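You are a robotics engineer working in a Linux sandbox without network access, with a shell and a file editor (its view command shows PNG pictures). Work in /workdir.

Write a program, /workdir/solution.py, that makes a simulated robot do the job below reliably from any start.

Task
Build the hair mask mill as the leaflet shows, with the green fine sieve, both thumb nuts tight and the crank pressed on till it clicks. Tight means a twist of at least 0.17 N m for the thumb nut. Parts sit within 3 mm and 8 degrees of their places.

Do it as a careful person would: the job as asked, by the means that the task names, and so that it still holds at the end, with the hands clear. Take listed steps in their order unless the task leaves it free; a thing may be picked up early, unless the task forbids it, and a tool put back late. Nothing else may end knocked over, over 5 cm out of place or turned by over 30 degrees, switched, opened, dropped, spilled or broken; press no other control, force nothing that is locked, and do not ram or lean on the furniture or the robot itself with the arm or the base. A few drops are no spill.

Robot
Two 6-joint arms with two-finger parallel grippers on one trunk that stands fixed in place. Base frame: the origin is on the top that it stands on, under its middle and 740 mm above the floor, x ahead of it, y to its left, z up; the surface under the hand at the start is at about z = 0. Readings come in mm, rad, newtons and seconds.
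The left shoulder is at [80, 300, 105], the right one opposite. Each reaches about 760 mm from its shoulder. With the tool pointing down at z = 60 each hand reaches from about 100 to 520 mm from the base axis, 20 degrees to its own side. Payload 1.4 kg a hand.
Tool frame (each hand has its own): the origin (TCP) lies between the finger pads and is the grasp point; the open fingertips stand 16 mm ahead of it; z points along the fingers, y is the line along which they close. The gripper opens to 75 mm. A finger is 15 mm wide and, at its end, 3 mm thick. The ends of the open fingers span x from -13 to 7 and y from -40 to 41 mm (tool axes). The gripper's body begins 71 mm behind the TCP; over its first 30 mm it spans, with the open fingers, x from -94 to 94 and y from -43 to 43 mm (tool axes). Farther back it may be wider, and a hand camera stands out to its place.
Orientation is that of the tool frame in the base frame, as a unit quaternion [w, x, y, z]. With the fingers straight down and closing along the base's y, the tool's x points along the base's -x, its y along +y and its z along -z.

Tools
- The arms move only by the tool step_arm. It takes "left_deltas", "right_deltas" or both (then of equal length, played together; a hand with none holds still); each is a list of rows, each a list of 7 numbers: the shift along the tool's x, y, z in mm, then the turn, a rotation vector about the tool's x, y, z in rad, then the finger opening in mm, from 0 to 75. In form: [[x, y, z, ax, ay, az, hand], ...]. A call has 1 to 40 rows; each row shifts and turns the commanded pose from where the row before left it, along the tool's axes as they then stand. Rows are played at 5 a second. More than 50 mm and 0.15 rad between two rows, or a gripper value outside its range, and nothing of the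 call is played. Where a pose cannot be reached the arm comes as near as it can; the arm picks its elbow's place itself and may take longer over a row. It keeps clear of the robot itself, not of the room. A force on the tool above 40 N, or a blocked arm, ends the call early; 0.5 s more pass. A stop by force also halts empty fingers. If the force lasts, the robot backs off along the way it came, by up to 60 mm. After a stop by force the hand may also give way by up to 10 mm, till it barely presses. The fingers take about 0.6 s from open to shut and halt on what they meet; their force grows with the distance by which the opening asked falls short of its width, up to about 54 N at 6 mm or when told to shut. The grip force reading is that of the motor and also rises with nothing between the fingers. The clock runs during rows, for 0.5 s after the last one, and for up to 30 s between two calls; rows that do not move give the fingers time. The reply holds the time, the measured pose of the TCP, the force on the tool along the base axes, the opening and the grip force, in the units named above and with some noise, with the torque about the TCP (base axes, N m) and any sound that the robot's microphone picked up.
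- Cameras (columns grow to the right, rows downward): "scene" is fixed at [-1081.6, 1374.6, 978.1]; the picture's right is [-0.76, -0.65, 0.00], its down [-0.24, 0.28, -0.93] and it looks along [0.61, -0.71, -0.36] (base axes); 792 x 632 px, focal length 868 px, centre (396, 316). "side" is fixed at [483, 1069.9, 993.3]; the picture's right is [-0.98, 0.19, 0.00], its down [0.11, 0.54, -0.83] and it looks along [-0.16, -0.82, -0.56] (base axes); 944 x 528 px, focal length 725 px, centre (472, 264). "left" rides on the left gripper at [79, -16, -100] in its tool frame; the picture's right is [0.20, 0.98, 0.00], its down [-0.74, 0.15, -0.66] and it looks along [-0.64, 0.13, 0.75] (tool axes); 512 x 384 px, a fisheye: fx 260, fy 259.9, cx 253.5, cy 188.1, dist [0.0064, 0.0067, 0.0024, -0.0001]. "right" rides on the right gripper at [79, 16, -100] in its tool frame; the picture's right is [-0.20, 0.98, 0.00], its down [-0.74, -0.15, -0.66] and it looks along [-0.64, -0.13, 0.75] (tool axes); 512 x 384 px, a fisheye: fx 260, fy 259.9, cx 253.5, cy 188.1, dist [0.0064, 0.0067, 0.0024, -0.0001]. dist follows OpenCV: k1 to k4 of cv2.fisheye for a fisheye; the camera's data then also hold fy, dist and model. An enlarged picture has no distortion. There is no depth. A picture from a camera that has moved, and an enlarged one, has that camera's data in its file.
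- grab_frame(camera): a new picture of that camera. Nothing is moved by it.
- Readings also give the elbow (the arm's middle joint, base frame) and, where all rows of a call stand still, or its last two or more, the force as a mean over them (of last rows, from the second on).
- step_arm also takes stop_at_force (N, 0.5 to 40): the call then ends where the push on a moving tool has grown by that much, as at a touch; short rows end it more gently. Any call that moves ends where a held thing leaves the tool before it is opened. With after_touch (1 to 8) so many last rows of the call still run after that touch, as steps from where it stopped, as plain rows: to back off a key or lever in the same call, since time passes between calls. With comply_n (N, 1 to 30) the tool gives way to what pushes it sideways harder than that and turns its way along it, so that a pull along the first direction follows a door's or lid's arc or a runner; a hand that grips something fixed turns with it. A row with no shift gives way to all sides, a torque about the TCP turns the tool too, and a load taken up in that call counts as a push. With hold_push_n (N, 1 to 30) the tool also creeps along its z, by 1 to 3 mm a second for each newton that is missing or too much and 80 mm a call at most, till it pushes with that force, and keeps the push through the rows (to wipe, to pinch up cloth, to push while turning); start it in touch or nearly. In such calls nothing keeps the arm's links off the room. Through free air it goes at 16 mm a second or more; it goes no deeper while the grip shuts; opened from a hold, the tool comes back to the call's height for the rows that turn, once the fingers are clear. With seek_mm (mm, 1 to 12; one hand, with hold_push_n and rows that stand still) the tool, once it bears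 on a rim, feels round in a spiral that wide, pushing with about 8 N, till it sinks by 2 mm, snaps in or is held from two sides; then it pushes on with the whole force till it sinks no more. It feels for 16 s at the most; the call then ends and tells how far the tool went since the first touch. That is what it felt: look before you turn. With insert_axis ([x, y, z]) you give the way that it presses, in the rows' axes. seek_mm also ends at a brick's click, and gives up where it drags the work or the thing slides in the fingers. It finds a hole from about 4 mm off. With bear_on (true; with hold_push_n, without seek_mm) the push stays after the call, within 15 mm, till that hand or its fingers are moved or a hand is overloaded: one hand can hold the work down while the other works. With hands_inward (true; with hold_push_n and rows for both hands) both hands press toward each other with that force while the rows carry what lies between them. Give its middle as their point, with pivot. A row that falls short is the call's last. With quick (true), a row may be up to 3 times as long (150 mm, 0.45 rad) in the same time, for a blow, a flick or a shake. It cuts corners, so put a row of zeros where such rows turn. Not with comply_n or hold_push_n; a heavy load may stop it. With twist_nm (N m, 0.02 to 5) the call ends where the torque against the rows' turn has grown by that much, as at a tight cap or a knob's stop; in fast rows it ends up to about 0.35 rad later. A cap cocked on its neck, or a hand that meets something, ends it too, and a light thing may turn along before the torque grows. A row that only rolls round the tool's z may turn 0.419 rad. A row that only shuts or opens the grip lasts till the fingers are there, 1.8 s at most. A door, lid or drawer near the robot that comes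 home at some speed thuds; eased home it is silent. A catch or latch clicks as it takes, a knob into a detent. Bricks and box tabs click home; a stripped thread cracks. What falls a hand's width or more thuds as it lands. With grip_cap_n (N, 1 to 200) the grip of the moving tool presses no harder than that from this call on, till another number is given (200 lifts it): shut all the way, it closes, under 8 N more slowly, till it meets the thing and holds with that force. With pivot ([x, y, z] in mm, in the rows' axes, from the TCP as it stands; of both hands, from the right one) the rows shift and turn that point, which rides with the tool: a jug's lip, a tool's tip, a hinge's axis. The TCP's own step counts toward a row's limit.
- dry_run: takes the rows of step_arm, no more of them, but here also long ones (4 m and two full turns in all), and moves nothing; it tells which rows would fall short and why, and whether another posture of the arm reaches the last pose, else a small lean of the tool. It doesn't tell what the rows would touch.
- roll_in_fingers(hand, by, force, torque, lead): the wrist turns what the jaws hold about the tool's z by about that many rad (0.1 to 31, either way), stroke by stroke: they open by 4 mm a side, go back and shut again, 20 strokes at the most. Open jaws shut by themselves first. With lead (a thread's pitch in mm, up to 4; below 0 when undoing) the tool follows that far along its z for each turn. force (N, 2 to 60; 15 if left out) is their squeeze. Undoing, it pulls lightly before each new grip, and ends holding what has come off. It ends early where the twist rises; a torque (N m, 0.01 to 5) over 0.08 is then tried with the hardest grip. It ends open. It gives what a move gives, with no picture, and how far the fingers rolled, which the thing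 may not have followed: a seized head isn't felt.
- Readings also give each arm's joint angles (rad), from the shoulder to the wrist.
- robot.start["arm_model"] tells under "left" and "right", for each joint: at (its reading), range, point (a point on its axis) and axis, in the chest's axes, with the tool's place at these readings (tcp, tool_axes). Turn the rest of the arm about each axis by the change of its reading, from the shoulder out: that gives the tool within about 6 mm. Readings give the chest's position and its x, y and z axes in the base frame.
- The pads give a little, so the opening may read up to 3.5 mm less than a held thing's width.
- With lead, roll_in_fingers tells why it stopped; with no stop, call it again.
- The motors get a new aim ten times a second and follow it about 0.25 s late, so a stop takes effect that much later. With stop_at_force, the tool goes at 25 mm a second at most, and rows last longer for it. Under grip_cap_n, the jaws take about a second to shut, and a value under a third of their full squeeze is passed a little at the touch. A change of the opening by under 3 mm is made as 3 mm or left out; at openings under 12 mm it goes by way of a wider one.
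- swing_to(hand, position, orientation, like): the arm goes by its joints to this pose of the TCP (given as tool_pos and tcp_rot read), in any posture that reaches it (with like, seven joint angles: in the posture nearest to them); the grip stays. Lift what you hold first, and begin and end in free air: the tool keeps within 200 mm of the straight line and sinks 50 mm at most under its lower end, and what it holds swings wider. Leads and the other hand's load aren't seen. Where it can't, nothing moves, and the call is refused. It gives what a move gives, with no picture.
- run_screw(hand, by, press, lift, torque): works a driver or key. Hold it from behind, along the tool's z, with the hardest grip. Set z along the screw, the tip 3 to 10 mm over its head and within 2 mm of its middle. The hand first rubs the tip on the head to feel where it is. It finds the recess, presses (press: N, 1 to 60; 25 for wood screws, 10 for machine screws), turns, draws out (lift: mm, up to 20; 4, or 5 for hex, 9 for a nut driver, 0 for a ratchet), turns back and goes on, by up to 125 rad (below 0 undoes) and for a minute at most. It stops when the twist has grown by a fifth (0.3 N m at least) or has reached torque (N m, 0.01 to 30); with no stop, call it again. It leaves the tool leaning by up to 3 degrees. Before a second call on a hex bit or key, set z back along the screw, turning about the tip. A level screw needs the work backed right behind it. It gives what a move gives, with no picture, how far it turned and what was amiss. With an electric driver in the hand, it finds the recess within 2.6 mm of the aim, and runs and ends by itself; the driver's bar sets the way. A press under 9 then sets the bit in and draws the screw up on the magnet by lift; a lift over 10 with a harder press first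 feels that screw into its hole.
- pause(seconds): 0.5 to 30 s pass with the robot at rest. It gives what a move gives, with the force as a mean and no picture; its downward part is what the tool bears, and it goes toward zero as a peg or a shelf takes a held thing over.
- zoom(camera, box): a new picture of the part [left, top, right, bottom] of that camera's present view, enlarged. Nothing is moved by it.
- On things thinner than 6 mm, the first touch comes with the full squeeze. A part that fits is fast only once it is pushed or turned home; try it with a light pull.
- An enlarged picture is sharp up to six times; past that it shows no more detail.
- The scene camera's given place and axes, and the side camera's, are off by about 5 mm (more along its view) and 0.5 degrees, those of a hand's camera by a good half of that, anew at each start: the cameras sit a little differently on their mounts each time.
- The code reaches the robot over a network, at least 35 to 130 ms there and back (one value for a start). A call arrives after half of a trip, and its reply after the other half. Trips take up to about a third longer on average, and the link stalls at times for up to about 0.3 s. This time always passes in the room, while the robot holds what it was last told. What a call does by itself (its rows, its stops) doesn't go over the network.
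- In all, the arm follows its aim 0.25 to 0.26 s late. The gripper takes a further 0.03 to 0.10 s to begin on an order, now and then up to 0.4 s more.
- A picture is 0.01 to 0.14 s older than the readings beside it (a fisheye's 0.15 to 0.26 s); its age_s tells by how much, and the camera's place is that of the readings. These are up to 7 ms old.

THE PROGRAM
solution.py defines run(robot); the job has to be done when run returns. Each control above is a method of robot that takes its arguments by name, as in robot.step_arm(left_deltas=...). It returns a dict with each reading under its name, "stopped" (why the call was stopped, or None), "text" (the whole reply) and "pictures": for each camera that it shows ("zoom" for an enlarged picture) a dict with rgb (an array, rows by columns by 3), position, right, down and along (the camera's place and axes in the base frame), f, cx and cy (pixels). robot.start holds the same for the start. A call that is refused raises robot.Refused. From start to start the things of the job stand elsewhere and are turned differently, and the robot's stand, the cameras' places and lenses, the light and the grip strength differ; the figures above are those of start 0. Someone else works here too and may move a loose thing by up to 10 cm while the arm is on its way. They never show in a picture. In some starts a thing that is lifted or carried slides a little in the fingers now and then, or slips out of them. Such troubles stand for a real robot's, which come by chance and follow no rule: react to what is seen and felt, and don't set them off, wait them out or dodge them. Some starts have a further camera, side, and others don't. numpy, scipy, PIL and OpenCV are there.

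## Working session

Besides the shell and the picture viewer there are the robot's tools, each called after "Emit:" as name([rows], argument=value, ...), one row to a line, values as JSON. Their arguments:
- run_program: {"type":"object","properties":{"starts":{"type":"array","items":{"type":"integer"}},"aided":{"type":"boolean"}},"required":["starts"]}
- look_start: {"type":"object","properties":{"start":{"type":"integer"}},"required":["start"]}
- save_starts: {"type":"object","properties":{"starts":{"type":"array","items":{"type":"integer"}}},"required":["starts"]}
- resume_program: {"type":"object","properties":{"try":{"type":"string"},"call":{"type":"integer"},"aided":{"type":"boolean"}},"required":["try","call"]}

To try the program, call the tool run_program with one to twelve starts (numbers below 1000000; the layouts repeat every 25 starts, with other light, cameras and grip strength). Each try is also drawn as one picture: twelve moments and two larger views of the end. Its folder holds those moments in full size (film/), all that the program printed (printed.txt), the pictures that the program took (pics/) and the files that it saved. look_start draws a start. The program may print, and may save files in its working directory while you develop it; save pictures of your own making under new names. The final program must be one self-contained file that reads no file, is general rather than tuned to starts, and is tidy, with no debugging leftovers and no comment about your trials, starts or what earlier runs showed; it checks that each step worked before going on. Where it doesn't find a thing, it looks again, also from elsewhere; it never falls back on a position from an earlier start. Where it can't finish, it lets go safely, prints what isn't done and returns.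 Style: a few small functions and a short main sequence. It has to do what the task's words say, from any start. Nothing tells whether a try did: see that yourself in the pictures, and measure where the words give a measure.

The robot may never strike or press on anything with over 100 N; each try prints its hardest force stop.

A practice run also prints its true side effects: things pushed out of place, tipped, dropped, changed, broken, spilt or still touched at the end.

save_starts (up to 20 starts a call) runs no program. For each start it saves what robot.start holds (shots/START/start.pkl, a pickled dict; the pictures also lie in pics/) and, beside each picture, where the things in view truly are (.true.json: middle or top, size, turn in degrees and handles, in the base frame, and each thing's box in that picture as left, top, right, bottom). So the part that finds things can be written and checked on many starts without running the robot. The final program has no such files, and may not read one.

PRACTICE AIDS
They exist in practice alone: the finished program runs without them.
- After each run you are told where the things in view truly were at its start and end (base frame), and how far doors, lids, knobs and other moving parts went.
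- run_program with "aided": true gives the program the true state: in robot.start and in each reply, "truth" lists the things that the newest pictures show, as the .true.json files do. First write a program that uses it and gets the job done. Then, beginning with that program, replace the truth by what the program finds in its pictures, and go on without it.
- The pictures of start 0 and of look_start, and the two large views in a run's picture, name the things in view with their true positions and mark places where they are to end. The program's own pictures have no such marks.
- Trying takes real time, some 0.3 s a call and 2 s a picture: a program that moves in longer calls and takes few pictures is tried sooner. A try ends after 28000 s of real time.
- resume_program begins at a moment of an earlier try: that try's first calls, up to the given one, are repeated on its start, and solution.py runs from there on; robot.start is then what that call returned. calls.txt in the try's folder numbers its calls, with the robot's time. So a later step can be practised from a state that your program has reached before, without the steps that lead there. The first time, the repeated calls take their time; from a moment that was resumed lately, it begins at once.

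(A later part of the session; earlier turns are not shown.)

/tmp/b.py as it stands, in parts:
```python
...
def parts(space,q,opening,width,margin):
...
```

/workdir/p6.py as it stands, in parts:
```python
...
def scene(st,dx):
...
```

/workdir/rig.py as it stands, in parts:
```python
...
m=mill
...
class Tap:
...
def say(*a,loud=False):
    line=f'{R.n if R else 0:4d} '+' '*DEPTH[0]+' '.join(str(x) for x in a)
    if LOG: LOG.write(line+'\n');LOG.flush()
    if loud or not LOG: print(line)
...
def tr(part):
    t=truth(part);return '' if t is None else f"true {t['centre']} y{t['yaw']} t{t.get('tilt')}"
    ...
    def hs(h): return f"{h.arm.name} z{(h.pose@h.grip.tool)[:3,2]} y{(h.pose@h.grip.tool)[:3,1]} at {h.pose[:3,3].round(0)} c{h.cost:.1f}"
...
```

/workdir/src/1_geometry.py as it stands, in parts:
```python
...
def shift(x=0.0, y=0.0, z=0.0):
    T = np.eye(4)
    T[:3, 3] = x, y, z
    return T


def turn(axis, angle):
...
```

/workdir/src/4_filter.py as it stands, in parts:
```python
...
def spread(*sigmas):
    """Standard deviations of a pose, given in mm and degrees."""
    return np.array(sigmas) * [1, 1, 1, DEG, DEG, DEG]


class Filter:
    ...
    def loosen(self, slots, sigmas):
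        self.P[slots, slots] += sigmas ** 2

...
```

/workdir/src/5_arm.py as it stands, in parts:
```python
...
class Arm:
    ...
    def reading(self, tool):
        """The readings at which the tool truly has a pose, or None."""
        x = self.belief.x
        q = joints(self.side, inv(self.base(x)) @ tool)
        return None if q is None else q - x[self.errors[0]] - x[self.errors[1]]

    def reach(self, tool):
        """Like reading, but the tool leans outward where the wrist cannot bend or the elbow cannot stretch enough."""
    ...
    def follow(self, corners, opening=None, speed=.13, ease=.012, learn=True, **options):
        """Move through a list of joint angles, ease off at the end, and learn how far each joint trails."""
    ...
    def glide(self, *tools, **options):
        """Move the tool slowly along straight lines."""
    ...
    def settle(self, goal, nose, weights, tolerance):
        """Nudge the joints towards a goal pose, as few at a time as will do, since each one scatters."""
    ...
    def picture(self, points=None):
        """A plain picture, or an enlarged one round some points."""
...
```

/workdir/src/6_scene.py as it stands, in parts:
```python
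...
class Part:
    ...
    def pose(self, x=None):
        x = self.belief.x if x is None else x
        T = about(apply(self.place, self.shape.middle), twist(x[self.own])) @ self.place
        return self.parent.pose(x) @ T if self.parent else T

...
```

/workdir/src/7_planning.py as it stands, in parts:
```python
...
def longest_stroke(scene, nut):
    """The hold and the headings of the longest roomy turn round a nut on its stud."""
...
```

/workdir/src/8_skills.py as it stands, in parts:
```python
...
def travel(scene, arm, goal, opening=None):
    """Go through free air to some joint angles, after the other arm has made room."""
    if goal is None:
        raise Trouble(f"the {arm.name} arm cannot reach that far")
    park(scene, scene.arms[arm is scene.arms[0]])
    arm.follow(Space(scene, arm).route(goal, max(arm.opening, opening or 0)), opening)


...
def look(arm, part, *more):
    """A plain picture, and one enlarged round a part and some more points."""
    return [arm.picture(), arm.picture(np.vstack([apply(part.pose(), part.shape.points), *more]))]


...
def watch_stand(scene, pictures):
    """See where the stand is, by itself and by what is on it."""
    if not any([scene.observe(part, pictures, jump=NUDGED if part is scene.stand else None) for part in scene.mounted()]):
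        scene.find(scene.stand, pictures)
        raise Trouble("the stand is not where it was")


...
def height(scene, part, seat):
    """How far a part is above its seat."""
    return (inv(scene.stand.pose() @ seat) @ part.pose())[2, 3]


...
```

```bash
cd /workdir; awk '/FASTEN/{f=1} /MOUNT/{f=0} f' runs/032_start215/log.txt | grep -v "obs \|route" | grep "FASTEN\|stroke\|!!\| w \|rel \|grip 0" | sed 's/follow [a-z]* \[[^]]*\]//; s/step_arm .*the torque.*/TWIST STOP/' | cut -c1-170 | awk '/FASTEN|stroke|TWIST/{print;next} {print}' | tail -130 | grep -v "grip 0"
```

```text
 282 FASTEN thumb nut true [331.0, 108.0, 143.0] y152.0 t0
 282  stroke left 10.0 210.0 0.4s
 286  rel thumb nut [-0.6 -0.1  6.4 -0.   0.1 -0. ] true [331.0, 108.0, 143.0] y152.0 t0
 291   err [-0.2  0.3 -0.2  0.1  0.1 -0.2] F [2.5, -1.2, 3.0] T [0.09, 0.11, 0.03] w 22.1 18.1
 296  rel thumb nut [-0.6 -0.1  6.1  0.   0.2 -0. ] true [331.0, 108.0, 142.0] y-58.0 t0
 300   err [-0.2 -0.1 -0.4  0.2  0.1 -0.2] F [0.5, 0.3, 0.8] T [0.03, 0.05, -0.02] w 21.9 17.7
 305  rel thumb nut [-0.5 -0.1  5.5  0.   0.2  0. ] true [331.0, 108.0, 142.0] y92.0 t0
 309   err [ 0.1 -0.5  0.5 -0.7 -0.1 -0.3] F [0.3, 1.0, 0.3] T [-0.08, -0.01, 0.03] w 22.1 18.2
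 314  rel thumb nut [-0.4 -0.1  4.9  0.   0.2 -0. ] true [331.0, 108.0, 141.0] y-118.0 t0
 318   err [-0.  -0.8  0.7 -0.8  0.1 -0.1] F [0.1, -0.2, 0.1] T [-0.03, 0.03, 0.03] w 22.1 17.9
 323  rel thumb nut [-0.4 -0.1  4.3  0.   0.2  0. ] true [331.0, 108.0, 141.0] y32.0 t0
 327   err [-0.  -0.5  0.2 -0.4  0.1 -0.1] F [0.2, 0.4, 0.2] T [-0.02, -0.04, 0.01] w 21.9 17.4
 332  rel thumb nut [-0.3 -0.   3.8 -0.   0.3  0. ] true [331.0, 108.0, 140.0] y-179.0 t0
 336   err [ 0.  -0.6  0.4 -0.5 -0.2 -0.1] F [-0.6, 1.2, -0.4] T [-0.07, -0.02, 0.01] w 21.8 17.2
 341  rel thumb nut [-0.3 -0.   3.3 -0.   0.3 -0. ] true [331.0, 108.0, 139.0] y-30.0 t0
 345   err [-0.  -0.7  0.5 -0.7  0.1  0. ] F [-0.4, -0.1, -0.2] T [-0.04, -0.04, -0.02] w 21.8 17.7
 350  rel thumb nut [-0.3 -0.   2.7 -0.   0.4  0. ] true [331.0, 108.0, 139.0] y119.0 t0
 354   err [-0.  -0.4  0.3 -0.4 -0.1 -0.4] F [1.1, 0.6, -0.2] T [-0.15, -0.06, -0.01] w 21.8 17.5
 359  rel thumb nut [-0.2 -0.   2.1 -0.   0.4  0. ] true [331.0, 108.0, 138.0] y-92.0 t0
 363   err [ 0.1 -0.4  0.4 -0.7 -0.1 -0.4] F [0.6, 0.3, 0.5] T [-0.11, -0.04, -0.02] w 21.9 17.6
 368  rel thumb nut [-0.2 -0.   1.3 -0.   0.4  0. ] true [331.0, 108.0, 138.0] y57.0 t0
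 372   err [ 0.1 -0.3  0.4 -0.5 -0.2 -0. ] F [0.5, -0.2, 0.0] T [0.1, 0.25, -0.04] w 21.4 45.6
 377  rel thumb nut [-0.1 -0.   0.8 -0.1  0.4 -0. ] true [331.0, 108.0, 137.0] y-154.0 t0
 380    !! TWIST STOP
 381   err [   3.3   -0.4    0.4  -11.2   13.6 -129.8] F [-0.5, 0.7, 0.1] T [-0.01, -0.02, 0.01] w 21.4 46.2
 386  rel thumb nut [-0.1 -0.1  0.4 -0.   0.5  0. ] true [331.0, 108.0, 137.0] y129.0 t0
 389    !! TWIST STOP
 390   err [   4.4    0.1   -0.3   -2.5   20.1 -189.3] F [0.7, 0.5, 0.3] T [0.09, 0.16, 0.02] w 21.3 42.9
 427 FASTEN thumb nut true [331.0, -12.0, 143.0] y-173.0 t0
 427  stroke left 10.0 126.0 0.3s
 431  rel thumb nut [-0.   0.2  5.9 -0.  -0.   0. ] true [331.0, -12.0, 143.0] y-173.0 t0
 436   err [-0.  -0.1  0.3 -0.4 -0.1 -0.1] F [-0.4, 1.1, 0.6] T [-0.02, -0.03, -0.01] w 22.1 17.9
 441  rel thumb nut [ 0.   0.2  5.6 -0.1  0.  -0. ] true [331.0, -12.0, 143.0] y60.0 t0
 445   err [-0.1 -0.5  0.2 -1.  -1.1 -0.3] F [0.2, 0.0, -0.6] T [-0.05, 0.11, -0.08] w 21.6 17.6
 450  rel thumb nut [ 0.   0.2  5.2 -0.1  0.   0. ] true [331.0, -13.0, 142.0] y-68.0 t0
 454   err [-0.1 -0.6  0.3 -0.6 -0.6 -0. ] F [0.0, 0.0, 0.0] T [-0.03, 0.09, 0.0] w 21.8 17.6
 459  rel thumb nut [ 0.   0.2  4.9 -0.1  0.   0. ] true [331.0, -14.0, 142.0] y169.0 t0
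 463   err [-0.2 -0.1  0.4 -0.7 -0.6 -0.2] F [-1.0, 2.1, 0.3] T [-0.05, -0.02, -0.07] w 21.9 17.6
 468  rel thumb nut [-0.   0.2  4.6 -0.1  0.  -0. ] true [331.0, -14.0, 142.0] y45.0 t0
 472   err [-0.1 -0.3  0.2 -0.5 -0.4 -0.1] F [0.5, 0.3, -0.8] T [0.0, 0.01, -0.02] w 22.1 17.6
 477  rel thumb nut [-0.   0.2  4.2 -0.1  0.1  0. ] true [331.0, -14.0, 141.0] y-80.0 t0
 481   err [-0.2 -0.1 -0.  -0.3 -0.4 -0.1] F [-0.6, 1.1, 0.0] T [-0.05, -0.04, -0.04] w 22.1 17.9
 486  rel thumb nut [-0.   0.1  3.9 -0.2  0.1  0. ] true [331.0, -14.0, 141.0] y154.0 t0
 490   err [-0.2 -0.1  0.8 -0.9 -0.5 -0.1] F [0.4, -0.3, 1.0] T [-0.02, 0.0, -0.01] w 21.8 17.3
 495  rel thumb nut [-0.   0.1  3.6 -0.2  0.1 -0. ] true [331.0, -14.0, 140.0] y28.0 t0
 499   err [-0.1 -0.6  0.5 -0.7 -0.7 -0.1] F [0.0, 1.7, 0.1] T [0.0, 0.05, 0.01] w 21.8 17.9
 504  rel thumb nut [-0.1  0.1  3.2 -0.2  0.1 -0. ] true [331.0, -14.0, 140.0] y-98.0 t0
 508   err [-0.  -0.6  0.7 -1.  -1.  -0.1] F [-0.8, 1.4, -0.6] T [-0.09, 0.02, 0.0] w 21.8 17.3
 513  rel thumb nut [-0.1  0.1  2.9 -0.3  0.1 -0. ] true [331.0, -14.0, 140.0] y139.0 t0
 517   err [-0.2 -0.4  0.1 -0.6 -0.7 -0.5] F [0.1, 0.9, -0.2] T [-0.09, 0.04, -0.06] w 21.9 17.7
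 522  rel thumb nut [-0.1  0.1  2.9 -0.2  0.1  0. ] true [331.0, -15.0, 139.0] y15.0 t0
 526   err [-0.2 -0.5  0.7 -1.1 -0.2 -0.1] F [2.0, -3.4, 2.1] T [-0.01, 0.04, 0.0] w 22.1 17.6
 531  rel thumb nut [-0.1  0.1  2.3 -0.2  0.1 -0. ] true [331.0, -15.0, 139.0] y-110.0 t0
 535   err [-0.2 -0.3 -0.  -0.4 -0.3 -0.4] F [-0.1, 0.5, -0.4] T [-0.05, 0.08, 0.01] w 22.1 17.7
 540  rel thumb nut [-0.2  0.1  2.  -0.2  0.1 -0. ] true [331.0, -15.0, 139.0] y124.0 t0
 544   err [-0.1 -0.6  0.5 -0.9 -0.5 -0.2] F [-0.1, -0.1, -0.1] T [-0.03, 0.04, 0.01] w 21.8 17.8
 549  rel thumb nut [-0.2  0.1  1.7 -0.1  0.1  0. ] true [331.0, -15.0, 138.0] y-2.0 t0
 553   err [-0.  -0.5  0.6 -0.9 -0.4 -0.4] F [-0.7, 1.2, 0.0] T [0.06, 0.06, 0.01] w 21.8 17.7
 558  rel thumb nut [-0.2  0.1  1.3 -0.1  0.1  0. ] true [331.0, -15.0, 138.0] y-123.0 t0
 561    !! TWIST STOP
 562   err [   2.5    0.3    0.4   -2.4   15.9 -106.1] F [-0.8, 0.0, 1.0] T [0.0, 0.06, 0.02] w 21.4 45.8
 567  rel thumb nut [-0.2  0.1  1.1 -0.1  0.1 -0. ] true [331.0, -15.0, 138.0] y-139.0 t0
 571   err [-0.1 -0.1  0.4 -0.7 -0.4 -0.6] F [-0.9, 1.4, 0.0] T [-0.02, 0.1, -0.05] w 21.8 45.6
 576  rel thumb nut [-0.2  0.1  0.8 -0.1  0.1 -0. ] true [331.0, -15.0, 138.0] y96.0 t0
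 579    !! TWIST STOP
 580   err [   2.7    0.1   -0.7   -0.2   17.3 -117.3] F [0.5, -0.1, -0.1] T [-0.12, -0.05, 0.08] w 21.6 46.2
 585  rel thumb nut [-0.2  0.1  0.7 -0.1  0.1  0. ] true [331.0, -15.0, 138.0] y91.0 t0
 589   err [-0.2  0.1  0.3 -0.6 -0.1 -0.2] F [0.4, 0.4, -0.4] T [-0.1, 0.07, 0.02] w 21.4 46.2
 594  rel thumb nut [-0.3  0.1  0.5 -0.1  0.1 -0. ] true [331.0, -15.0, 137.0] y-35.0 t0
 597    !! TWIST STOP
 598   err [   2.8   -0.2   -0.2   -0.3   17.1 -118.4] F [0.6, 0.4, -0.2] T [0.0, -0.07, 0.09] w 21.4 45.5
 603  rel thumb nut [-0.3  0.1  0.3 -0.1  0.1  0. ] true [331.0, -15.0, 137.0] y-39.0 t0
 607   err [-0.   0.1 -0.5 -0.  -0.3 -0.4] F [0.7, -0.1, 0.5] T [0.12, 0.1, 0.01] w 21.4 44.6
 612  rel thumb nut [-0.3  0.   0.2 -0.1  0.1 -0. ] true [331.0, -15.0, 137.0] y-163.0 t0
 615    !! TWIST STOP
 616   err [   2.6   -0.1    0.7   -3.1   15.5 -103.7] F [0.8, 0.1, 0.7] T [0.13, 0.07, -0.01] w 21.8 46.6
 621  rel thumb nut [-0.3  0.   0.1 -0.1  0.1  0. ] true [331.0, -15.0, 137.0] y179.0 t0
 624    !! TWIST STOP
 625   err [   2.8    0.1   -0.9   -1.5   15.5 -106.2] F [0.5, -0.4, -0.1] T [0.21, -0.06, 0.0] w 21.3 46.4
```

```bash
cd /workdir; awk '$1>=305 && $1<=340' runs/032_start201/log.txt | cut -c1-200; awk '$1>=466 && $1<=535' runs/032_start201/log.txt | cut -c1-200; ls runs/032_start201/ck; cat exp.py | head -30
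```

```text
 305    obs stand True [0.58] 372 move [ 1.1 -1.3 -0.1] [-0.2  0.2 -0.2] 0.2s
 305    obs cup True [0.84] 78 move [-0.   0.2  0. ] [ 0. -0.  0.] 0.1s
 305    obs hopper True [0.56] 245 move [ 0.  -0.1 -0.2] [0.  0.  0.1] 0.1s
 305    obs fine sieve False [0.24] 66 move [0. 0. 0.] [0. 0. 0.] 0.1s
 305    obs paddle True [0.46] 150 move [-0.  -0.2 -0. ] [-0.  -0.   0.1] 0.1s
 305    obs bridge bar True [0.8] 303 move [-0.1 -0.   0.2] [-0.   0.  -0.2] 0.1s
 305    obs thumb nut True [0.59] 146 move [-0.   0.2 -0.5] [-0.   0.1  0. ] 0.0s
 305   SEATED True
 305   rel thumb nut [ 0.2  0.   6.5 -0.   0.1 -0. ] true [331.0, 58.0, 143.0] y40.0 t0
 305 FASTEN thumb nut true [331.0, 58.0, 143.0] y40.0 t0
 305  stroke left 10.0 112.0 0.3s
 306  route 3 0.3s
 307  follow left [-0.67  0.36  1.15  1.51  0.12 -0.98] err [-0.1  0.2 -1.2  0.6  0.1  0. ] F [-6.9, 4.7, -7.1] T [0.04, -0.15, -0.09]
 309  obs stand True [0.49, 0.5] 323 move [0.7 0.3 1. ] [-0.   0.1  0.2] 1.5s
 309  obs cup True [0.76] 47 move [-0.1  0.1 -0. ] [ 0. -0.  0.] 0.1s
 309  obs hopper True [0.64] 206 move [ 0.   0.  -0.2] [ 0.  -0.   0.1] 0.1s
 309  obs fine sieve False [0.32] 73 move [0. 0. 0.] [0. 0. 0.] 0.1s
 309  obs paddle True [0.37] 131 move [-0.   0.  -0.1] [ 0.  0. -0.] 0.1s
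 309  obs bridge bar True [0.84] 297 move [-0.1 -0.1  0.3] [-0.1 -0.   0.1] 0.1s
 309  obs thumb nut True [0.59] 148 move [ 0.1 -0.1 -0.1] [-0.  0.  0.] 0.0s
 309  rel thumb nut [ 0.2 -0.   6.5 -0.1  0.1  0. ] true [331.0, 58.0, 143.0] y40.0 t0
 310  follow left [-0.67  0.4   1.21  1.47  0.12 -0.98] err [-0.1  0.2 -0.7  0.2  0.1 -0.3] F [0.5, -1.4, 2.9] T [0.11, 0.02, -0.02]
 312  grip 0 -> 21.8 17.7
 314  follow left [-0.73  0.39  1.21  1.47 -0.16  0.9 ] err [-0.2  0.2 -0.6  0.5  0.2 -0. ] F [0.2, 0.8, -0.8] T [-0.02, 0.01, -0.04] w 21.8 17.5
 316  grip 33 -> 32.8 0.1
 317  follow left [-0.67  0.39  1.21  1.47  0.12 -0.98] err [ 0.7 -0.4  1.9 -0.3 -0.7 -0.5] F [3.0, -4.9, 0.7] T [-0.11, -0.02, -0.07]
 319  obs stand True [0.46] 455 move [1.7 0.6 1.9] [-0.1  0.2  0.3] 0.2s
 319  obs cup True [0.81] 72 move [-0.1  0.4  0. ] [ 0. -0. -0.] 0.1s
 319  obs hopper True [0.59] 200 move [ 0.  -0.1 -0.1] [0. 0. 0.] 0.1s
 319  obs fine sieve False [0.27] 71 move [0. 0. 0.] [0. 0. 0.] 0.1s
 319  obs paddle True [0.42] 156 move [ 0.  -0.  -0.1] [-0. -0. -0.] 0.1s
 319  obs bridge bar True [0.86] 278 move [0.  0.  0.1] [-0.  -0.   0.1] 0.1s
 319  obs thumb nut True [0.66] 148 move [ 0.1 -0.2 -0.1] [ 0.  -0.   0.1] 0.0s
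 319  rel thumb nut [ 0.3 -0.   6.3 -0.   0.1  0. ] true [331.0, 58.0, 143.0] y-73.0 t0
 321  grip 0 -> 22.4 17.5
 323  follow left [-0.72  0.39  1.21  1.47 -0.16  0.9 ] err [ 0.5  0.1  1.8 -1.3 -0.8 -0.5] F [-0.4, 0.3, 0.3] T [0.04, 0.03, 0.01] w 22.4 18.4
 325  grip 33 -> 33.3 0.1
 326  follow left [-0.67  0.39  1.21  1.47  0.12 -0.98] err [ 0.6 -0.   2.2 -0.1 -0.7 -0.5] F [0.0, -1.3, -1.6] T [-0.14, -0.03, -0.07]
 328  obs stand True [0.47] 476 move [1.4 0.4 1.8] [-0.1  0.2  0.2] 0.2s
 328  obs cup True [0.83] 71 move [-0.1  0.4 -0. ] [ 0. -0.  0.] 0.1s
 328  obs hopper True [0.57] 198 move [-0.  -0.2 -0. ] [0. 0. 0.] 0.1s
 328  obs fine sieve False [0.25] 71 move [0. 0. 0.] [0. 0. 0.] 0.1s
 328  obs paddle True [0.41] 153 move [-0.  -0.1 -0.1] [-0. -0.  0.] 0.1s
 328  obs bridge bar True [0.67] 268 move [-0.  -0.5  0.3] [ 0.  -0.   0.3] 0.1s
 328  obs thumb nut True [0.63] 148 move [ 0.   0.3 -0.4] [-0. -0.  0.] 0.0s
 328  rel thumb nut [ 0.3 -0.   6.4 -0.1  0.   0. ] true [331.0, 58.0, 142.0] y175.0 t0
 330  grip 0 -> 22.1 17.9
 332  follow left [-0.72  0.39  1.22  1.47 -0.16  0.9 ] err [ 0.4 -0.   2.  -1.2 -0.2 -0.7] F [1.0, -0.8, 0.4] T [0.08, 0.01, 0.01] w 21.8 18.3
 334  grip 33 -> 32.8 0.1
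 335  follow left [-0.67  0.39  1.21  1.47  0.12 -0.98] err [ 0.6 -0.1  2.2 -0.2 -0.7 -0.6] F [-0.2, -0.8, -1.1] T [-0.12, -0.02, -0.05]
 337  obs stand True [0.47] 474 move [1.3 0.1 1.6] [-0.1  0.2  0.2] 0.2s
 337  obs cup True [0.81] 70 move [-0.1  0.4  0. ] [ 0.  -0.   0.1] 0.1s
 337  obs hopper True [0.58] 196 move [-0.  -0.1 -0.1] [ 0.  0. -0.] 0.1s
 337  obs fine sieve False [0.24] 70 move [0. 0. 0.] [0. 0. 0.] 0.1s
 337  obs paddle True [0.41] 153 move [-0.1  0.  -0.1] [-0.  0.  0.] 0.1s
 337  obs bridge bar True [0.81] 271 move [-0.  -0.3  0.1] [ 0.1  0.1 -0.3] 0.1s
 337  obs thumb nut True [0.64] 148 move [ 0.1 -0.5  0.3] [ 0.  -0.   0.1] 0.0s
 337  rel thumb nut [ 0.4 -0.   5.8 -0.   0.  -0. ] true [331.0, 58.0, 142.0] y69.0 t0
 339  grip 0 -> 22.1 17.6
 467  follow left [-0.72  0.38  1.24  1.45 -0.16  0.91] err [ 0.8 -0.3  1.7 -0.5  1.1 -2.7] F [0.4, -0.1, 0.2] T [0.18, 0.18, 0.09] w 21.6 17.9
 469  grip 33 -> 32.8 0.1
 470  follow left [-0.67  0.38  1.24  1.45  0.12 -0.98] err [ 0.2 -0.3  2.3  1.  -2.8 -0.1] F [-3.4, -0.2, 2.3] T [-0.2, 0.01, -0.09]
 472  obs stand True [0.47] 639 move [0.2 0.7 1.4] [0.  0.1 0.2] 0.2s
 472  obs cup True [0.81] 91 move [ 0.1  0.3 -0. ] [-0.  -0.  -0.1] 0.1s
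 472  obs hopper True [0.57] 250 move [-0.2 -0.4  0. ] [0.1 0.1 0.1] 0.1s
 472  obs fine sieve False [0.25] 68 move [0. 0. 0.] [0. 0. 0.] 0.1s
 472  obs paddle True [0.42] 155 move [-0. -0. -0.] [-0.   0.   0.1] 0.1s
 472  obs bridge bar True [0.67] 280 move [ 0.1  0.4 -0.3] [-0.  -0.1  0.1] 0.1s
 472  obs thumb nut True [0.64] 132 move [ 0.  -0.3  0.5] [ 0.  -0.1  0. ] 0.0s
 472  rel thumb nut [ 0.2 -0.3  1.5  0.2 -0.6  0. ] true [331.0, 60.0, 138.0] y-106.0 t0
 474  grip 0 -> 20.2 46.3
 476  follow left [-0.72  0.38  1.24  1.45 -0.16  0.91] err [ 1.2 -0.5  2.2 -0.2  1.8 -4.5] F [0.7, 0.8, -0.5] T [0.02, 0.34, 0.17] w 19.9 45.3
 478  grip 33 -> 33.0 0.0
 479  follow left [-0.67  0.38  1.24  1.45  0.12 -0.98] err [ 0.5 -0.4  2.   0.4 -1.8 -0.4] F [-3.8, 1.2, 0.6] T [-0.19, -0.03, -0.11]
 481  obs stand True [0.46] 564 move [0.4 0.3 1.1] [-0.   0.1  0.1] 0.2s
 481  obs cup True [0.81] 93 move [0.2 0.  0. ] [ 0.   0.  -0.1] 0.1s
 481  obs hopper True [0.49] 199 move [-0.2 -0.5  0.1] [ 0.1  0.1 -0. ] 0.1s
 481  obs fine sieve False [0.26] 67 move [0. 0. 0.] [0. 0. 0.] 0.1s
 481  obs paddle True [0.35] 157 move [ 0.   0.1 -0.1] [ 0.  -0.   0.1] 0.1s
 481  obs bridge bar True [0.64] 283 move [ 0.   0.6 -0.5] [-0.1 -0.  -0.1] 0.1s
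 481  obs thumb nut True [0.65] 132 move [ 0.1 -0.3  0.4] [ 0. -0.  0.] 0.0s
 481  rel thumb nut [ 0.2 -0.3  1.   0.2 -0.6  0. ] true [332.0, 60.0, 137.0] y153.0 t0
 483  grip 0 -> 21.3 46.2
 485  follow left [-0.72  0.38  1.25  1.44 -0.16  0.91] err [ 0.7 -0.4  1.8 -0.9  0.6 -2.3] F [-0.1, 0.8, 0.0] T [0.41, 0.18, 0.06] w 21.3 45.2
 487  grip 33 -> 33.3 0.0
 488  follow left [-0.67  0.38  1.25  1.44  0.12 -0.98] err [ 0.3 -0.4  2.   0.5 -2.7 -0.2] F [-3.4, -0.4, 0.1] T [-0.15, -0.01, -0.12]
 490  obs stand False [0.32, 0.37] 590 move [0. 0. 0.] [0. 0. 0.] 1.3s
 490  obs cup True [0.46] 99 move [ 1.3 -4.  -1.9] [-0.5  0.1 -0.4] 0.1s
 490  obs hopper False [0.31] 220 move [0. 0. 0.] [0. 0. 0.] 0.1s
 490  obs fine sieve False [0.32] 64 move [0. 0. 0.] [0. 0. 0.] 0.1s
 490  obs paddle True [0.4] 155 move [ 0.   0.2 -0.6] [ 0.   0.1 -0.1] 0.1s
 490  obs bridge bar False [0.15] 275 move [0. 0. 0.] [0. 0. 0.] 0.1s
 490  obs thumb nut False [0.08] 146 move [0. 0. 0.] [0. 0. 0.] 0.0s
 490  rel thumb nut [ 0.2 -0.3  0.8  0.2 -0.6  0. ] true [332.0, 59.0, 137.0] y46.0 t0
 492  grip 0 -> 21.6 44.6
 493    !! step_arm ['stopped in row 15 (left hand): the held thing left the tool; the commanded pose is now the measured one'] ['stopped in row 15 (left hand)']
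 494   TROUBLE in send the left arm was stopped: stopped in row 15 (left hand): the held thing left the tool; the commanded pose is now the measured one
 496  grip 33 -> 33.0 0.1
 497  follow left [-0.69  0.35  1.22  1.51 -0.07  0.46] err [ 0.3  0.   1.2 -0.1  0.  -0.1] F [0.2, -1.2, -2.8] T [-0.1, -0.04, -0.04]
 497 >> Trying again: the left arm was stopped: stopped in row 15 (left hand): the held thing left the tool; the commanded pose is now the measured one.
 497 FASTEN thumb nut true [331.0, 59.0, 137.0] y8.0 t0
 497  stroke left 10.0 140.0 0.3s
 498  route 3 0.6s
 499  follow left [-0.66  0.34  1.2   1.5   0.14 -1.23] err [ 0.7 -0.3  0.6 -0.4 -0.5 -0.9] F [-5.5, 4.1, -3.7] T [-0.09, 0.01, -0.04]
 501  obs stand True [0.33, 0.44] 233 move [ 1.8 -2.5 -3.5] [-0.1 -0.  -4.4] 1.2s
 501  obs cup False [0.0] 1 move [0. 0. 0.] [0. 0. 0.] 0.0s
 501  obs hopper True [0.43] 163 move [ 0.2  0.3 -1.3] [ 0.2 -0.1 -0.2] 0.1s
 501  obs fine sieve False [0.32] 73 move [0. 0. 0.] [0. 0. 0.] 0.1s
 501  obs paddle False [0.32] 122 move [0. 0. 0.] [0. 0. 0.] 0.0s
 501  obs bridge bar True [0.52] 228 move [ 0.2 -0.8  0.5] [-0.1  0.1 -0.8] 0.1s
 501  obs thumb nut True [0.55] 150 move [0.  0.1 0.2] [ 0. -0. -0.] 0.0s
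 501  rel thumb nut [ 0.2 -0.3  0.9  0.2 -0.6 -0. ] true [331.0, 59.0, 137.0] y8.0 t0
 502  follow left [-0.67  0.39  1.24  1.49  0.14 -1.23] err [ 0.4 -0.5  1.3 -0.5 -0.4  0.3] F [0.2, 0.5, 2.4] T [0.02, 0.12, 0.06]
 504  grip 0 -> 21.6 45.5
 506  follow left [-0.73  0.39  1.24  1.48 -0.18  1.14] err [ 0.3 -0.   0.4 -1.  -1.  -3. ] F [-0.8, -0.6, 0.0] T [0.09, -0.01, 0.08] w 21.6 45.6
 508  grip 33 -> 32.5 0.1
 509  follow left [-0.67  0.39  1.24  1.49  0.14 -1.23] err [ 0.4 -0.   0.9 -0.3 -0.2 -0.1] F [-3.0, 0.9, -3.1] T [-0.09, -0.01, -0.04]
 511  obs stand True [0.48] 239 move [0.5 0.1 0.2] [-0.1  0.1  0. ] 0.2s
 511  obs cup True [0.61] 9 move [-0.   0.1 -0. ] [ 0. -0.  0.] 0.1s
 511  obs hopper True [0.62] 173 move [ 0.1 -0.1 -0.3] [ 0.  -0.   0.1] 0.1s
 511  obs fine sieve True [0.34] 88 move [-0.2 -0.1 -0.5] [-0.  0.  0.] 0.1s
 511  obs paddle False [0.27] 130 move [0. 0. 0.] [0. 0. 0.] 0.1s
 511  obs bridge bar True [0.7] 250 move [-0.2  0.3  0.1] [-0.1 -0.  -0.1] 0.1s
 511  obs thumb nut True [0.57] 146 move [ 0.3  0.1 -0.1] [ 0.1 -0.  -0.1] 0.0s
 511  rel thumb nut [ 0.4 -0.4  1.   0.3 -0.6  0. ] true [332.0, 59.0, 137.0] y5.0 t0
 513  grip 0 -> 21.8 46.1
 514    !! step_arm ['stopped in row 3 (left hand): the torque grew by the amount asked; the commanded pose is now the measured one'] ['stopped in row 3 (left hand)']
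 515  follow left [-0.73  0.39  1.24  1.48 -0.18  1.14] err [   3.8    0.1    0.8   -2.6   17.5 -124. ] F [-0.5, -0.4, -0.5] T [0.18, 0.1, 0.03] w 21.3 43.7
 517  grip 33 -> 33.3 0.0
 518  follow left [-0.67  0.39  1.24  1.49  0.14 -1.23] err [ 0.1 -0.1  0.8 -0.1 -0.3 -0.2] F [-1.5, 3.7, -3.9] T [-0.12, 0.03, -0.07]
 520  obs stand True [0.48] 263 move [ 0.4 -1.4 -0.2] [-0.3  0.  -0. ] 0.2s
 520  obs cup True [0.61] 11 move [ 0. -0. -0.] [-0. -0. -0.] 0.1s
 520  obs hopper True [0.52] 182 move [ 0.1 -0.1 -0.9] [ 0.1 -0.  -0.1] 0.1s
 520  obs fine sieve False [0.19] 88 move [0. 0. 0.] [0. 0. 0.] 0.1s
 520  obs paddle False [0.32] 131 move [0. 0. 0.] [0. 0. 0.] 0.1s
 520  obs bridge bar True [0.84] 250 move [-0.2  0.   0. ] [-0.  -0.  -0.2] 0.1s
 520  obs thumb nut True [0.62] 146 move [ 0.2  0.1 -0. ] [ 0.   0.  -0.1] 0.0s
 520  rel thumb nut [ 0.6 -0.4  0.9  0.3 -0.6  0. ] true [332.0, 59.0, 137.0] y5.0 t0
 522  grip 0 -> 21.8 45.9
 523    !! step_arm ['stopped in row 3 (left hand): the torque grew by the amount asked; the commanded pose is now the measured one'] ['stopped in row 3 (left hand)']
 524  follow left [-0.73  0.39  1.24  1.48 -0.18  1.14] err [   3.9    0.     0.6   -2.5   17.4 -123.3] F [0.4, 0.5, 0.2] T [-0.12, 0.0, 0.0] w 21.3 43.3
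 526  grip 33 -> 33.3 0.0
 527  follow left [-0.66  0.38  1.16  1.51  0.12 -1.01] err [-0.  -0.   0.9  0.1  0.   0.1] F [-0.7, -0.5, -3.8] T [-0.02, -0.07, -0.09]
 527 MOUNT thumb nut t=806 cpu=92 ([326.0, -1.0, 116.0], -88.0) ([330.0, -1.0, 70.0], -91.0)
 527  plan thumb nut left z[ 0.34 -0.07 -0.94] y[ 0.2   0.98 -0.  ] at [357. 246.  -0.] c0.2 -> left z[ 0.17 -0.29 -0.94] y[0.88 0.48 0.01] at [345. -57. 129.] c1.5 0.4s
 529  PICK thumb nut true [344.0, 241.0, 7.0] y167.0 t0
 530   route 3 0.6s
 531   follow left [-0.19 -0.02  2.18  0.67 -0.02 -0.02] err [ 0.4  0.1  1.2 -0.1 -0.7 -0.1] F [-1.8, -1.4, 1.3] T [0.1, 0.04, 0.09]
 533   obs thumb nut False [0.03, 0.03] 146 move [0. 0. 0.] [0. 0. 0.] 0.1s
 533    obs thumb nut True [0.42] 15 move [-5.3  3.6  6.8] [-0.  -0.  -0.1] 0.0s
 533    obs thumb nut False [0.0] 1 move [0. 0. 0.] [0. 0. 0.] 0.0s
 533   find thumb nut True [426. 161.   0.] true [260.0, 229.0, 7.0] y165.0 t0 0.2s
 533  TROUBLE in pick the thumb nut is not where it was
 533  >> Trying again: the thumb nut is not where it was.
 533  RECOVER thumb nut true [260.0, 229.0, 7.0] y165.0 t0
 535   grip 40.4 -> 40.3 0.0
0038_mount1.pkl
0040_pick.pkl
0055_fit_on.pkl
0060_thread.pkl
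0069_lower_home.pkl
0074_mount2.pkl
0078_pick.pkl
0091_fit_on.pkl
0094_recover.pkl
0097_search.pkl
0112_pick.pkl
0125_fit_on.pkl
0130_thread.pkl
0141_lower_home.pkl
0147_mount3.pkl
0149_pick.pkl
0162_fit_on.pkl
0167_thread.pkl
0175_lower_home.pkl
0181_mount4.pkl
0183_pick.pkl
0197_fit_on.pkl
0202_thread.pkl
0211_lower_home.pkl
0217_mount5.pkl
0219_pick.pkl
0234_fit_on.pkl
0239_thread.pkl
0248_thread.pkl
0253_lower_home.pkl
0259_mount6.pkl
0263_pick.pkl
0279_fit_on.pkl
0284_thread.pkl
0300_lower_home.pkl
0305_fasten.pkl
0497_fasten.pkl
0527_mount7.pkl
0529_pick.pkl
0533_recover.pkl
0536_search.pkl
0544_pick.pkl
0559_fit_on.pkl
0564_thread.pkl
0609_lower_home.pkl
0614_fasten.pkl
0790_mount8.pkl
0792_pick.pkl
0806_fit_on.pkl
0811_thread.pkl
0826_lower_home.pkl
0832_mount9.pkl
0836_pick.pkl
0855_set_down.pkl
0865_pick.pkl
0880_fit_on.pkl
0885_thread.pkl
0897_lower_home.pkl
0898_press_home.pkl
import rig
from rig import m,say
import numpy as np
def main(scene,part,hold):
    arm=hold.arm;R=rig.R
    def rep(tag):
        L=R.last
        say(tag,'F',L[arm.name+'_wrist_force'],'T',L[arm.name+'_torque'],'pos',L[arm.name+'_tool_pos'],'w',arm.width,'clicks',arm.clicks)
        arm.picture();say([t for t in R.truth if t['name']=='crank'])
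    rep('start')
    arm.glide(m.shift(z=-m.height(scene,part,hold.seat))@arm.pose(),speed=.03,learn=False)
    rep('lowered')
    for f in (5,10,13,16,20,25,30,34):
        arm.press(f);rep(f'press {f}')
    arm.relax();rep('relaxed')
    for f in (-3,-6):
        arm.press(f);rep(f'pull {f}')
    arm.relax();rep('relaxed')
    m.let_go(part,hold,scene.stand,m.NUDGED)
    m.check(scene,arm,part,hold.seat)
```

```bash
cd /workdir; cp -r src bak/c9; cat > exp.py <<'E'
import rig
from rig import m,say
import numpy as np
from numpy.linalg import norm,inv
DEG=np.pi/180
def main(scene,nut,seat):
    R=rig.R
    hold,headings=m.longest_stroke(scene,nut)
    arm,grip=hold.arm,hold.grip
    def tool(a,rise=0.): return m.shift(*nut.pose()[:3,3])@m.shift(z=rise)@m.turn('z',a)@grip.tool
    def measure():
        scene.belief.loosen(nut.own,m.spread(.05,.05,.3,.1,.1,0))
        m.watch_stand(scene,m.look(arm,nut))
        say('STAND',[(t['centre'],t['yaw']) for t in R.truth if t['name'] in('bridge bar',)])
        return m.height(scene,nut,seat)
    def yaw():
        arm.picture();return rig.tr(nut)
    W=np.array([1,1,.7,10,10,2])
    def place(a):
        arm.settle(tool(a),[0,0,m.FINGERTIP-4],W,1.3)
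    def stroke(hs,n,pitch=1):
        path=[arm.reading(tool(a,pitch*(a-hs[0])/(2*np.pi)-.3)) for a in hs];out=[]
        for k in range(0,len(hs)-1,n):
            leg=path[k:k+n+1]
            arm.follow(leg[1:],ease=.05,learn=False)
            way=(leg[-1]-leg[-2])/abs(hs[1]-hs[0]);parts=m.STIFFNESS*(leg[-1]-arm.q)*way/1e3
            out.append(parts.sum());say('RES',f'{np.degrees(hs[min(k+n,len(hs)-1)]-mid):.0f}',f'{parts.sum():.2f}',parts,'T',R.last[arm.name+'_torque'][2],'w',arm.width)
        return out
    def back(hs,to):
        now=np.arctan2(*(arm.pose()@inv(grip.tool))[1::-1,0]);now=to+(now-to+np.pi)%(2*np.pi)-np.pi if abs(to-now)>4 else now
        arm.follow([arm.reading(tool(a)) for a in np.linspace(hs[-1],to,max(2,int(abs(to-hs[-1])/(7*DEG))+1))[1:]],ease=.04)
    c=nut.pose()[:3,3];mid=np.arctan2(c[1]-300*arm.side,c[0]-60)
    m.travel(scene,arm,arm.reach(tool(headings[-1],26)),m.NUT_OPENING)
    measure();arm.glide(tool(headings[-1],20),tool(headings[-1]))
    sweep=np.ptp(headings);total=0;hs=headings[::-1]
    while total<2160*DEG-40*DEG:
        place(hs[0]);arm.grip(0,grip_cap_n=22)
        h2=hs[:min(len(hs),int((2160*DEG-35*DEG-total)/(7*DEG))+2)]
        stroke(h2,4 if total<4*sweep or total>2160*DEG-3*sweep else 99);total+=np.ptp(h2)
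        arm.grip(m.NUT_OPENING);nut.place=m.shift(z=-np.ptp(h2)/2/np.pi)@nut.place
        back(h2,hs[0]);measure();say('TOTAL',round(total/DEG))
    short=mid+np.arange(28,-29,-7)*DEG
    back(hs[:1],short[0])
    for cap in (12,12,12,22,22,32,32,48,48,48,200):
        place(short[0]);arm.grip(0,grip_cap_n=cap);say('CAP',cap)
        stroke(short,2,0)
        arm.grip(m.NUT_OPENING);back(short,short[0]);measure()
    say('UNDO');back(short[:1],short[-1]);place(short[-1]);arm.grip(0,grip_cap_n=200)
    for k in range(0,8): stroke(short[::-1][k:k+2],1,0);say('YAW',yaw())
E
echo '{"skip":0,"keep":0,"overlay":0,"from":[["032_start201",305,"fasten"]]}' > cfg.json
```

```text
(no output)
```

Emit:
resume_program(try="032_start201", call=305, aided=true)

```text
start 201: the program ran to its end; ended at 957 s after 376 calls; force stops 0; side effects: mill nut1 is still touched; picture: runs/033_start201/film.png
truly, at the start (base frame, mm): catch cup middle [136.0, -164.0, 29.0], turned -172.0 degrees; mill hopper middle [411.0, -319.0, 23.0], turned 153.0 degrees; fine sieve middle [380.0, -202.0, 13.0], turned 85.0 degrees; mill paddle middle [147.0, -426.0, 36.0], turned 162.0 degrees; bridge bar middle [205.0, 150.0, 5.0], turned -160.0 degrees; spacer ring middle [227.0, -294.0, 5.0], turned -87.0 degrees; thumb nut middle [344.0, 241.0, 7.0], turned 167.0 degrees; thumb nut middle [219.0, 41.0, 7.0], turned 9.0 degrees; crank middle [414.0, 173.0, 10.0], turned -119.0 degrees; thumb screw middle [396.0, 298.0, 16.0], turned -90.0 degrees; yellow comb row middle [411.0, 361.0, 21.0], turned -90.0 degrees; red comb row middle [411.0, 397.0, 21.0], turned -90.0 degrees; blue comb row middle [411.0, 433.0, 21.0], turned -90.0 degrees; brush back middle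 [291.0, 412.0, 16.0], turned -90.0 degrees; green comb row middle [411.0, 469.0, 21.0], turned -90.0 degrees; coarse sieve middle [266.0, -152.0, 13.0], turned -90.0 degrees
truly, at the end (base frame, mm): catch cup middle [331.0, -1.0, 43.0], turned -149.0 degrees; mill hopper middle [332.0, -1.0, 97.0], turned -90.0 degrees; fine sieve middle [332.0, -1.0, 90.0], turned 117.0 degrees; mill paddle middle [328.0, -1.0, 116.0], turned -90.0 degrees; bridge bar middle [332.0, -1.0, 125.0], turned -90.0 degrees; spacer ring middle [227.0, -294.0, 5.0], turned -87.0 degrees; thumb nut middle [344.0, 241.0, 7.0], turned 167.0 degrees; thumb nut middle [331.0, 58.0, 137.0], turned 29.0 degrees; crank middle [414.0, 173.0, 10.0], turned -119.0 degrees; mill stand middle [331.0, -2.0, 70.0], turned -90.0 degrees; coarse sieve middle [266.0, -152.0, 13.0], turned -90.0 degrees; thumb screw middle [396.0, 298.0, 16.0], turned -90.0 degrees; yellow comb row middle [411.0, 361.0, 21.0], turned -90.0 degrees; leaflet middle [633.0, -122.0, 133.0], turned -90.0 degrees; red comb row middle [411.0, 397.0, 21.0], turned -90.0 degrees; brush back middle [291.0, 412.0, 16.0], turned -90.0 degrees
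 681 calls 681 pics 70 t 957 wall 824 cpu 30
```

```bash
cd /workdir; grep "RES\|settle\|rel \|TOTAL\|CAP\|UNDO\|YAW\|grip 0\|!!" runs/033_start201/log.txt | cut -c1-150 | sed 's/rel thumb nut//' | awk 'NR<=50 || NR>=125'
```

```text
 309  [ 0.3 -0.   6.6 -0.   0.1  0. ] true [331.0, 58.0, 143.0] y40.0 t0
 312 settle 2.25 -> 0.55 in 2
 314 grip 0 -> 22.1 17.9
 315 RES 28 0.02 [-0.01  0.    0.    0.02  0.    0.02] T 0.06 w 22.1
 316 RES 0 0.03 [-0.01  0.    0.    0.    0.    0.04] T 0.12 w 22.1
 317 RES -28 -0.02 [-0.01  0.   -0.   -0.01  0.   -0.  ] T 0.09 w 22.1
 318 RES -56 -0.02 [-0.   -0.   -0.   -0.02  0.   -0.  ] T 0.12 w 22.1
 323  [ 0.3 -0.   6.2 -0.1  0.1 -0. ] true [331.0, 58.0, 143.0] y-73.0 t0
 323 TOTAL 112
 323 settle 1.07 -> 1.07 in 0
 325 grip 0 -> 22.1 18.0
 326 RES 28 -0.03 [-0.01  0.    0.    0.02 -0.01 -0.03] T 0.08 w 22.1
 327 RES 0 -0.09 [-0.01  0.    0.    0.   -0.01 -0.07] T 0.1 w 22.1
 328 RES -28 -0.08 [-0.01  0.   -0.   -0.02 -0.   -0.05] T 0.07 w 22.1
 329 RES -56 -0.08 [-0.01 -0.   -0.   -0.03  0.   -0.04] T 0.08 w 22.1
 334  [ 0.3 -0.   5.9 -0.1  0.1 -0. ] true [331.0, 58.0, 142.0] y176.0 t0
 334 TOTAL 224
 335 settle 1.32 -> 1.19 in 1
 337 grip 0 -> 21.6 17.6
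 338 RES 28 -0.00 [-0.01  0.    0.01  0.04 -0.   -0.03] T 0.11 w 21.6
 339 RES 0 -0.08 [-0.01  0.    0.    0.   -0.01 -0.07] T 0.07 w 21.6
 340 RES -28 -0.06 [-0.01  0.   -0.   -0.03 -0.   -0.02] T 0.08 w 21.6
 341 RES -56 -0.02 [-0.01 -0.   -0.01 -0.05 -0.    0.04] T 0.06 w 21.6
 346  [ 0.3 -0.   5.6 -0.1  0.1 -0. ] true [331.0, 58.0, 142.0] y66.0 t0
 346 TOTAL 336
 350 settle 2.40 -> 0.82 in 4
 352 grip 0 -> 21.8 17.4
 353 RES 28 0.03 [-0.01  0.    0.01  0.03  0.    0.01] T 0.1 w 21.8
 354 RES 0 0.00 [-0.01  0.    0.    0.    0.    0.01] T 0.1 w 21.8
 355 RES -28 -0.03 [-0.01  0.   -0.   -0.02 -0.    0.01] T 0.08 w 21.8
 356 RES -56 -0.07 [-0.01 -0.   -0.01 -0.05 -0.   -0.01] T 0.08 w 21.8
 361  [ 0.3 -0.   5.3 -0.1  0.1 -0. ] true [331.0, 58.0, 142.0] y-44.0 t0
 361 TOTAL 448
 361 settle 0.85 -> 0.85 in 0
 363 grip 0 -> 22.1 17.5
 364 RES -56 -0.07 [-0.01  0.   -0.   -0.03 -0.   -0.02] T 0.12 w 22.1
 369  [ 0.3 -0.   5.  -0.1  0.1 -0. ] true [331.0, 58.0, 141.0] y-156.0 t0
 369 TOTAL 560
 371 settle 1.95 -> 0.65 in 2
 373 grip 0 -> 21.6 17.1
 374 RES -56 -0.03 [-0.01 -0.   -0.   -0.03 -0.01  0.02] T 0.1 w 21.6
 379  [ 0.3 -0.   4.7 -0.1  0.1  0. ] true [331.0, 58.0, 141.0] y95.0 t0
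 379 TOTAL 672
 380 settle 1.79 -> 1.00 in 1
 382 grip 0 -> 21.8 17.9
 383 RES -56 -0.09 [-0.    0.   -0.   -0.01 -0.01 -0.07] T 0.08 w 21.8
 388  [ 0.3 -0.   4.4 -0.1  0.1  0. ] true [331.0, 58.0, 141.0] y-18.0 t0
 388 TOTAL 784
 392 settle 1.80 -> 0.69 in 4
 394 grip 0 -> 22.1 17.6
 533 CAP 12
 534 RES 14 0.07 [-0.    0.    0.    0.02 -0.02  0.06] T 0.13 w 22.4
 535 RES 0 0.04 [-0.01  0.    0.    0.   -0.01  0.05] T 0.14 w 21.8
 536 RES -14 0.07 [ 0.    0.   -0.   -0.01 -0.02  0.09] T 0.21 w 22.1
 537 RES -28 0.01 [ 0.    0.   -0.   -0.01 -0.02  0.05] T 0.12 w 22.1
 542  [ 0.  -0.1  0.3  0.   0.  -0. ] true [331.0, 58.0, 137.0] y29.0 t0
 543 settle 1.72 -> 1.17 in 1
 545 grip 0 -> 21.6 15.3
 545 CAP 12
 546 RES 14 0.19 [ 0.    0.    0.    0.   -0.01  0.19] T 0.26 w 21.8
 547 RES 0 0.05 [-0.    0.    0.    0.   -0.01  0.07] T 0.13 w 22.1
 548 RES -14 0.12 [-0.   -0.   -0.    0.   -0.02  0.13] T 0.23 w 21.8
 549 RES -28 0.07 [ 0.    0.   -0.   -0.   -0.02  0.09] T 0.1 w 22.4
 554  [ 0.  -0.1  0.4 -0.   0.  -0. ] true [331.0, 58.0, 137.0] y25.0 t0
 554 settle 0.97 -> 0.97 in 0
 556 grip 0 -> 21.8 18.4
 556 CAP 22
 557 RES 14 0.21 [-0.    0.    0.    0.02 -0.01  0.2 ] T 0.29 w 21.6
 558 RES 0 0.10 [-0.    0.    0.    0.   -0.02  0.12] T 0.21 w 22.1
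 559 RES -14 0.18 [-0.   -0.   -0.   -0.01 -0.01  0.2 ] T 0.24 w 21.6
 560 RES -28 0.13 [-0.   -0.   -0.    0.   -0.01  0.15] T 0.2 w 22.1
 565  [ 0.  -0.1  0.3 -0.   0.  -0. ] true [331.0, 58.0, 137.0] y23.0 t0
 565 settle 1.26 -> 1.26 in 0
 567 grip 0 -> 22.1 17.7
 567 CAP 22
 568 RES 14 0.21 [-0.    0.    0.    0.01 -0.01  0.21] T 0.31 w 21.6
 569 RES 0 0.11 [ 0.01  0.    0.    0.   -0.02  0.13] T 0.23 w 22.1
 570 RES -14 0.13 [ 0.    0.   -0.   -0.01 -0.02  0.15] T 0.28 w 21.6
 571 RES -28 0.11 [ 0.    0.   -0.   -0.   -0.02  0.13] T 0.24 w 22.1
 576  [ 0.  -0.1  0.3 -0.   0.   0. ] true [331.0, 58.0, 137.0] y22.0 t0
 576 settle 1.25 -> 1.25 in 0
 578 grip 0 -> 21.8 28.8
 578 CAP 32
 579 RES 14 0.19 [ 0.    0.    0.    0.02 -0.02  0.19] T 0.26 w 21.3
 580 RES 0 0.27 [ 0.    0.    0.    0.   -0.02  0.28] T 0.35 w 21.8
 581 RES -14 0.03 [-0.01 -0.   -0.   -0.   -0.01  0.05] T 0.16 w 21.6
 582 RES -28 0.22 [ 0.    0.   -0.   -0.01 -0.02  0.24] T 0.39 w 21.8
 587  [ 0.  -0.1  0.3 -0.   0.   0. ] true [331.0, 58.0, 137.0] y17.0 t0
 587 settle 0.79 -> 0.79 in 0
 589 grip 0 -> 21.8 28.5
 589 CAP 32
 590 RES 14 0.03 [-0.   -0.    0.    0.02 -0.02  0.03] T 0.14 w 21.6
 591 RES 0 0.26 [-0.   -0.    0.    0.   -0.01  0.26] T 0.35 w 21.8
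 592 RES -14 0.05 [-0.   -0.   -0.   -0.01 -0.02  0.08] T 0.15 w 21.6
 593 RES -28 0.27 [ 0.   -0.   -0.   -0.01 -0.01  0.3 ] T 0.39 w 21.6
 598  [-0.  -0.2  0.2  0.   0.  -0. ] true [331.0, 58.0, 137.0] y15.0 t0
 602 settle 1.63 -> 0.84 in 4
 604 grip 0 -> 21.8 46.4
 604 CAP 48
 605 RES 14 0.11 [-0.   -0.    0.   -0.   -0.01  0.13] T 0.22 w 21.6
 606 RES 0 0.43 [ 0.    0.    0.   -0.   -0.01  0.44] T 0.5 w 21.3
 607 RES -14 0.36 [-0.    0.   -0.    0.   -0.01  0.37] T 0.45 w 21.8
 608 RES -28 0.19 [-0.01  0.   -0.    0.01 -0.01  0.19] T 0.27 w 21.3
 613  [-0.  -0.2  0.2  0.   0.   0. ] true [331.0, 58.0, 137.0] y6.0 t0
 613 settle 0.83 -> 0.83 in 0
 615 grip 0 -> 21.3 45.5
 615 CAP 48
 616 RES 14 0.39 [-0.    0.    0.    0.02 -0.01  0.38] T 0.38 w 21.8
 617 RES 0 0.22 [-0.    0.    0.    0.   -0.01  0.23] T 0.3 w 21.3
 618 RES -14 0.44 [ 0.    0.   -0.   -0.   -0.01  0.45] T 0.51 w 21.8
 619 RES -28 0.15 [-0.    0.   -0.   -0.01 -0.01  0.17] T 0.27 w 21.3
 624  [-0.  -0.1  0.3  0.   0.   0. ] true [331.0, 58.0, 137.0] y5.0 t0
 624 settle 0.32 -> 0.32 in 0
 626 grip 0 -> 21.3 45.0
 626 CAP 48
 627 RES 14 0.35 [ 0.   -0.    0.    0.01 -0.01  0.35] T 0.43 w 21.8
 628 RES 0 0.21 [-0.01 -0.    0.    0.   -0.01  0.22] T 0.32 w 21.3
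 629 RES -14 0.46 [ 0.   -0.   -0.    0.   -0.01  0.46] T 0.54 w 21.6
 630 RES -28 0.12 [-0.01 -0.   -0.    0.   -0.01  0.14] T 0.23 w 21.6
 635  [-0.  -0.2  0.3  0.  -0.  -0. ] true [331.0, 58.0, 137.0] y3.0 t0
 635 settle 1.18 -> 1.18 in 0
 637 grip 0 -> 21.3 59.4
 637 CAP 200
 638 RES 14 0.60 [ 0.    0.    0.    0.03 -0.    0.57] T 0.65 w 21.6
 639 RES 0 0.19 [ 0.    0.    0.    0.   -0.02  0.2 ] T 0.22 w 21.6
 640 RES -14 0.57 [ 0.01 -0.   -0.   -0.01 -0.02  0.58] T 0.68 w 21.3
 641 RES -28 0.22 [ 0.   -0.   -0.   -0.01 -0.02  0.25] T 0.36 w 21.6
 646  [-0.  -0.2  0.3 -0.  -0.  -0. ] true [331.0, 58.0, 137.0] y-1.0 t0
 646 UNDO
 663 settle 1.33 -> 1.24 in 16
 665 grip 0 -> 21.6 58.7
 666 RES -21 0.34 [-0.01  0.    0.    0.01  0.02  0.31] T -0.4 w 21.6
 667 YAW true [331.0, 58.0, 137.0] y0.0 t0
 668 RES -14 0.36 [0.01 0.   0.   0.01 0.   0.34] T -0.37 w 21.6
 669 YAW true [331.0, 58.0, 137.0] y0.0 t0
 670 RES -7 0.19 [ 0.01  0.    0.    0.01 -0.    0.17] T -0.2 w 21.3
 671 YAW true [331.0, 58.0, 137.0] y1.0 t0
 672 RES 0 0.48 [0.01 0.   0.   0.   0.   0.46] T -0.5 w 21.0
 673 YAW true [331.0, 58.0, 137.0] y1.0 t0
 674 RES 7 0.45 [ 0.01  0.   -0.   -0.   -0.    0.45] T -0.57 w 21.3
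 675 YAW true [331.0, 58.0, 137.0] y7.0 t0
 676 RES 14 0.39 [ 0.01  0.   -0.   -0.01 -0.    0.39] T -0.43 w 21.3
 677 YAW true [331.0, 58.0, 137.0] y14.0 t0
 678 RES 21 0.30 [ 0.01  0.   -0.   -0.01 -0.01  0.31] T -0.29 w 21.3
 679 YAW true [331.0, 58.0, 137.0] y22.0 t0
 680 RES 28 0.20 [ 0.01  0.   -0.   -0.02 -0.01  0.23] T -0.23 w 21.3
 681 YAW true [331.0, 58.0, 137.0] y29.0 t0
```

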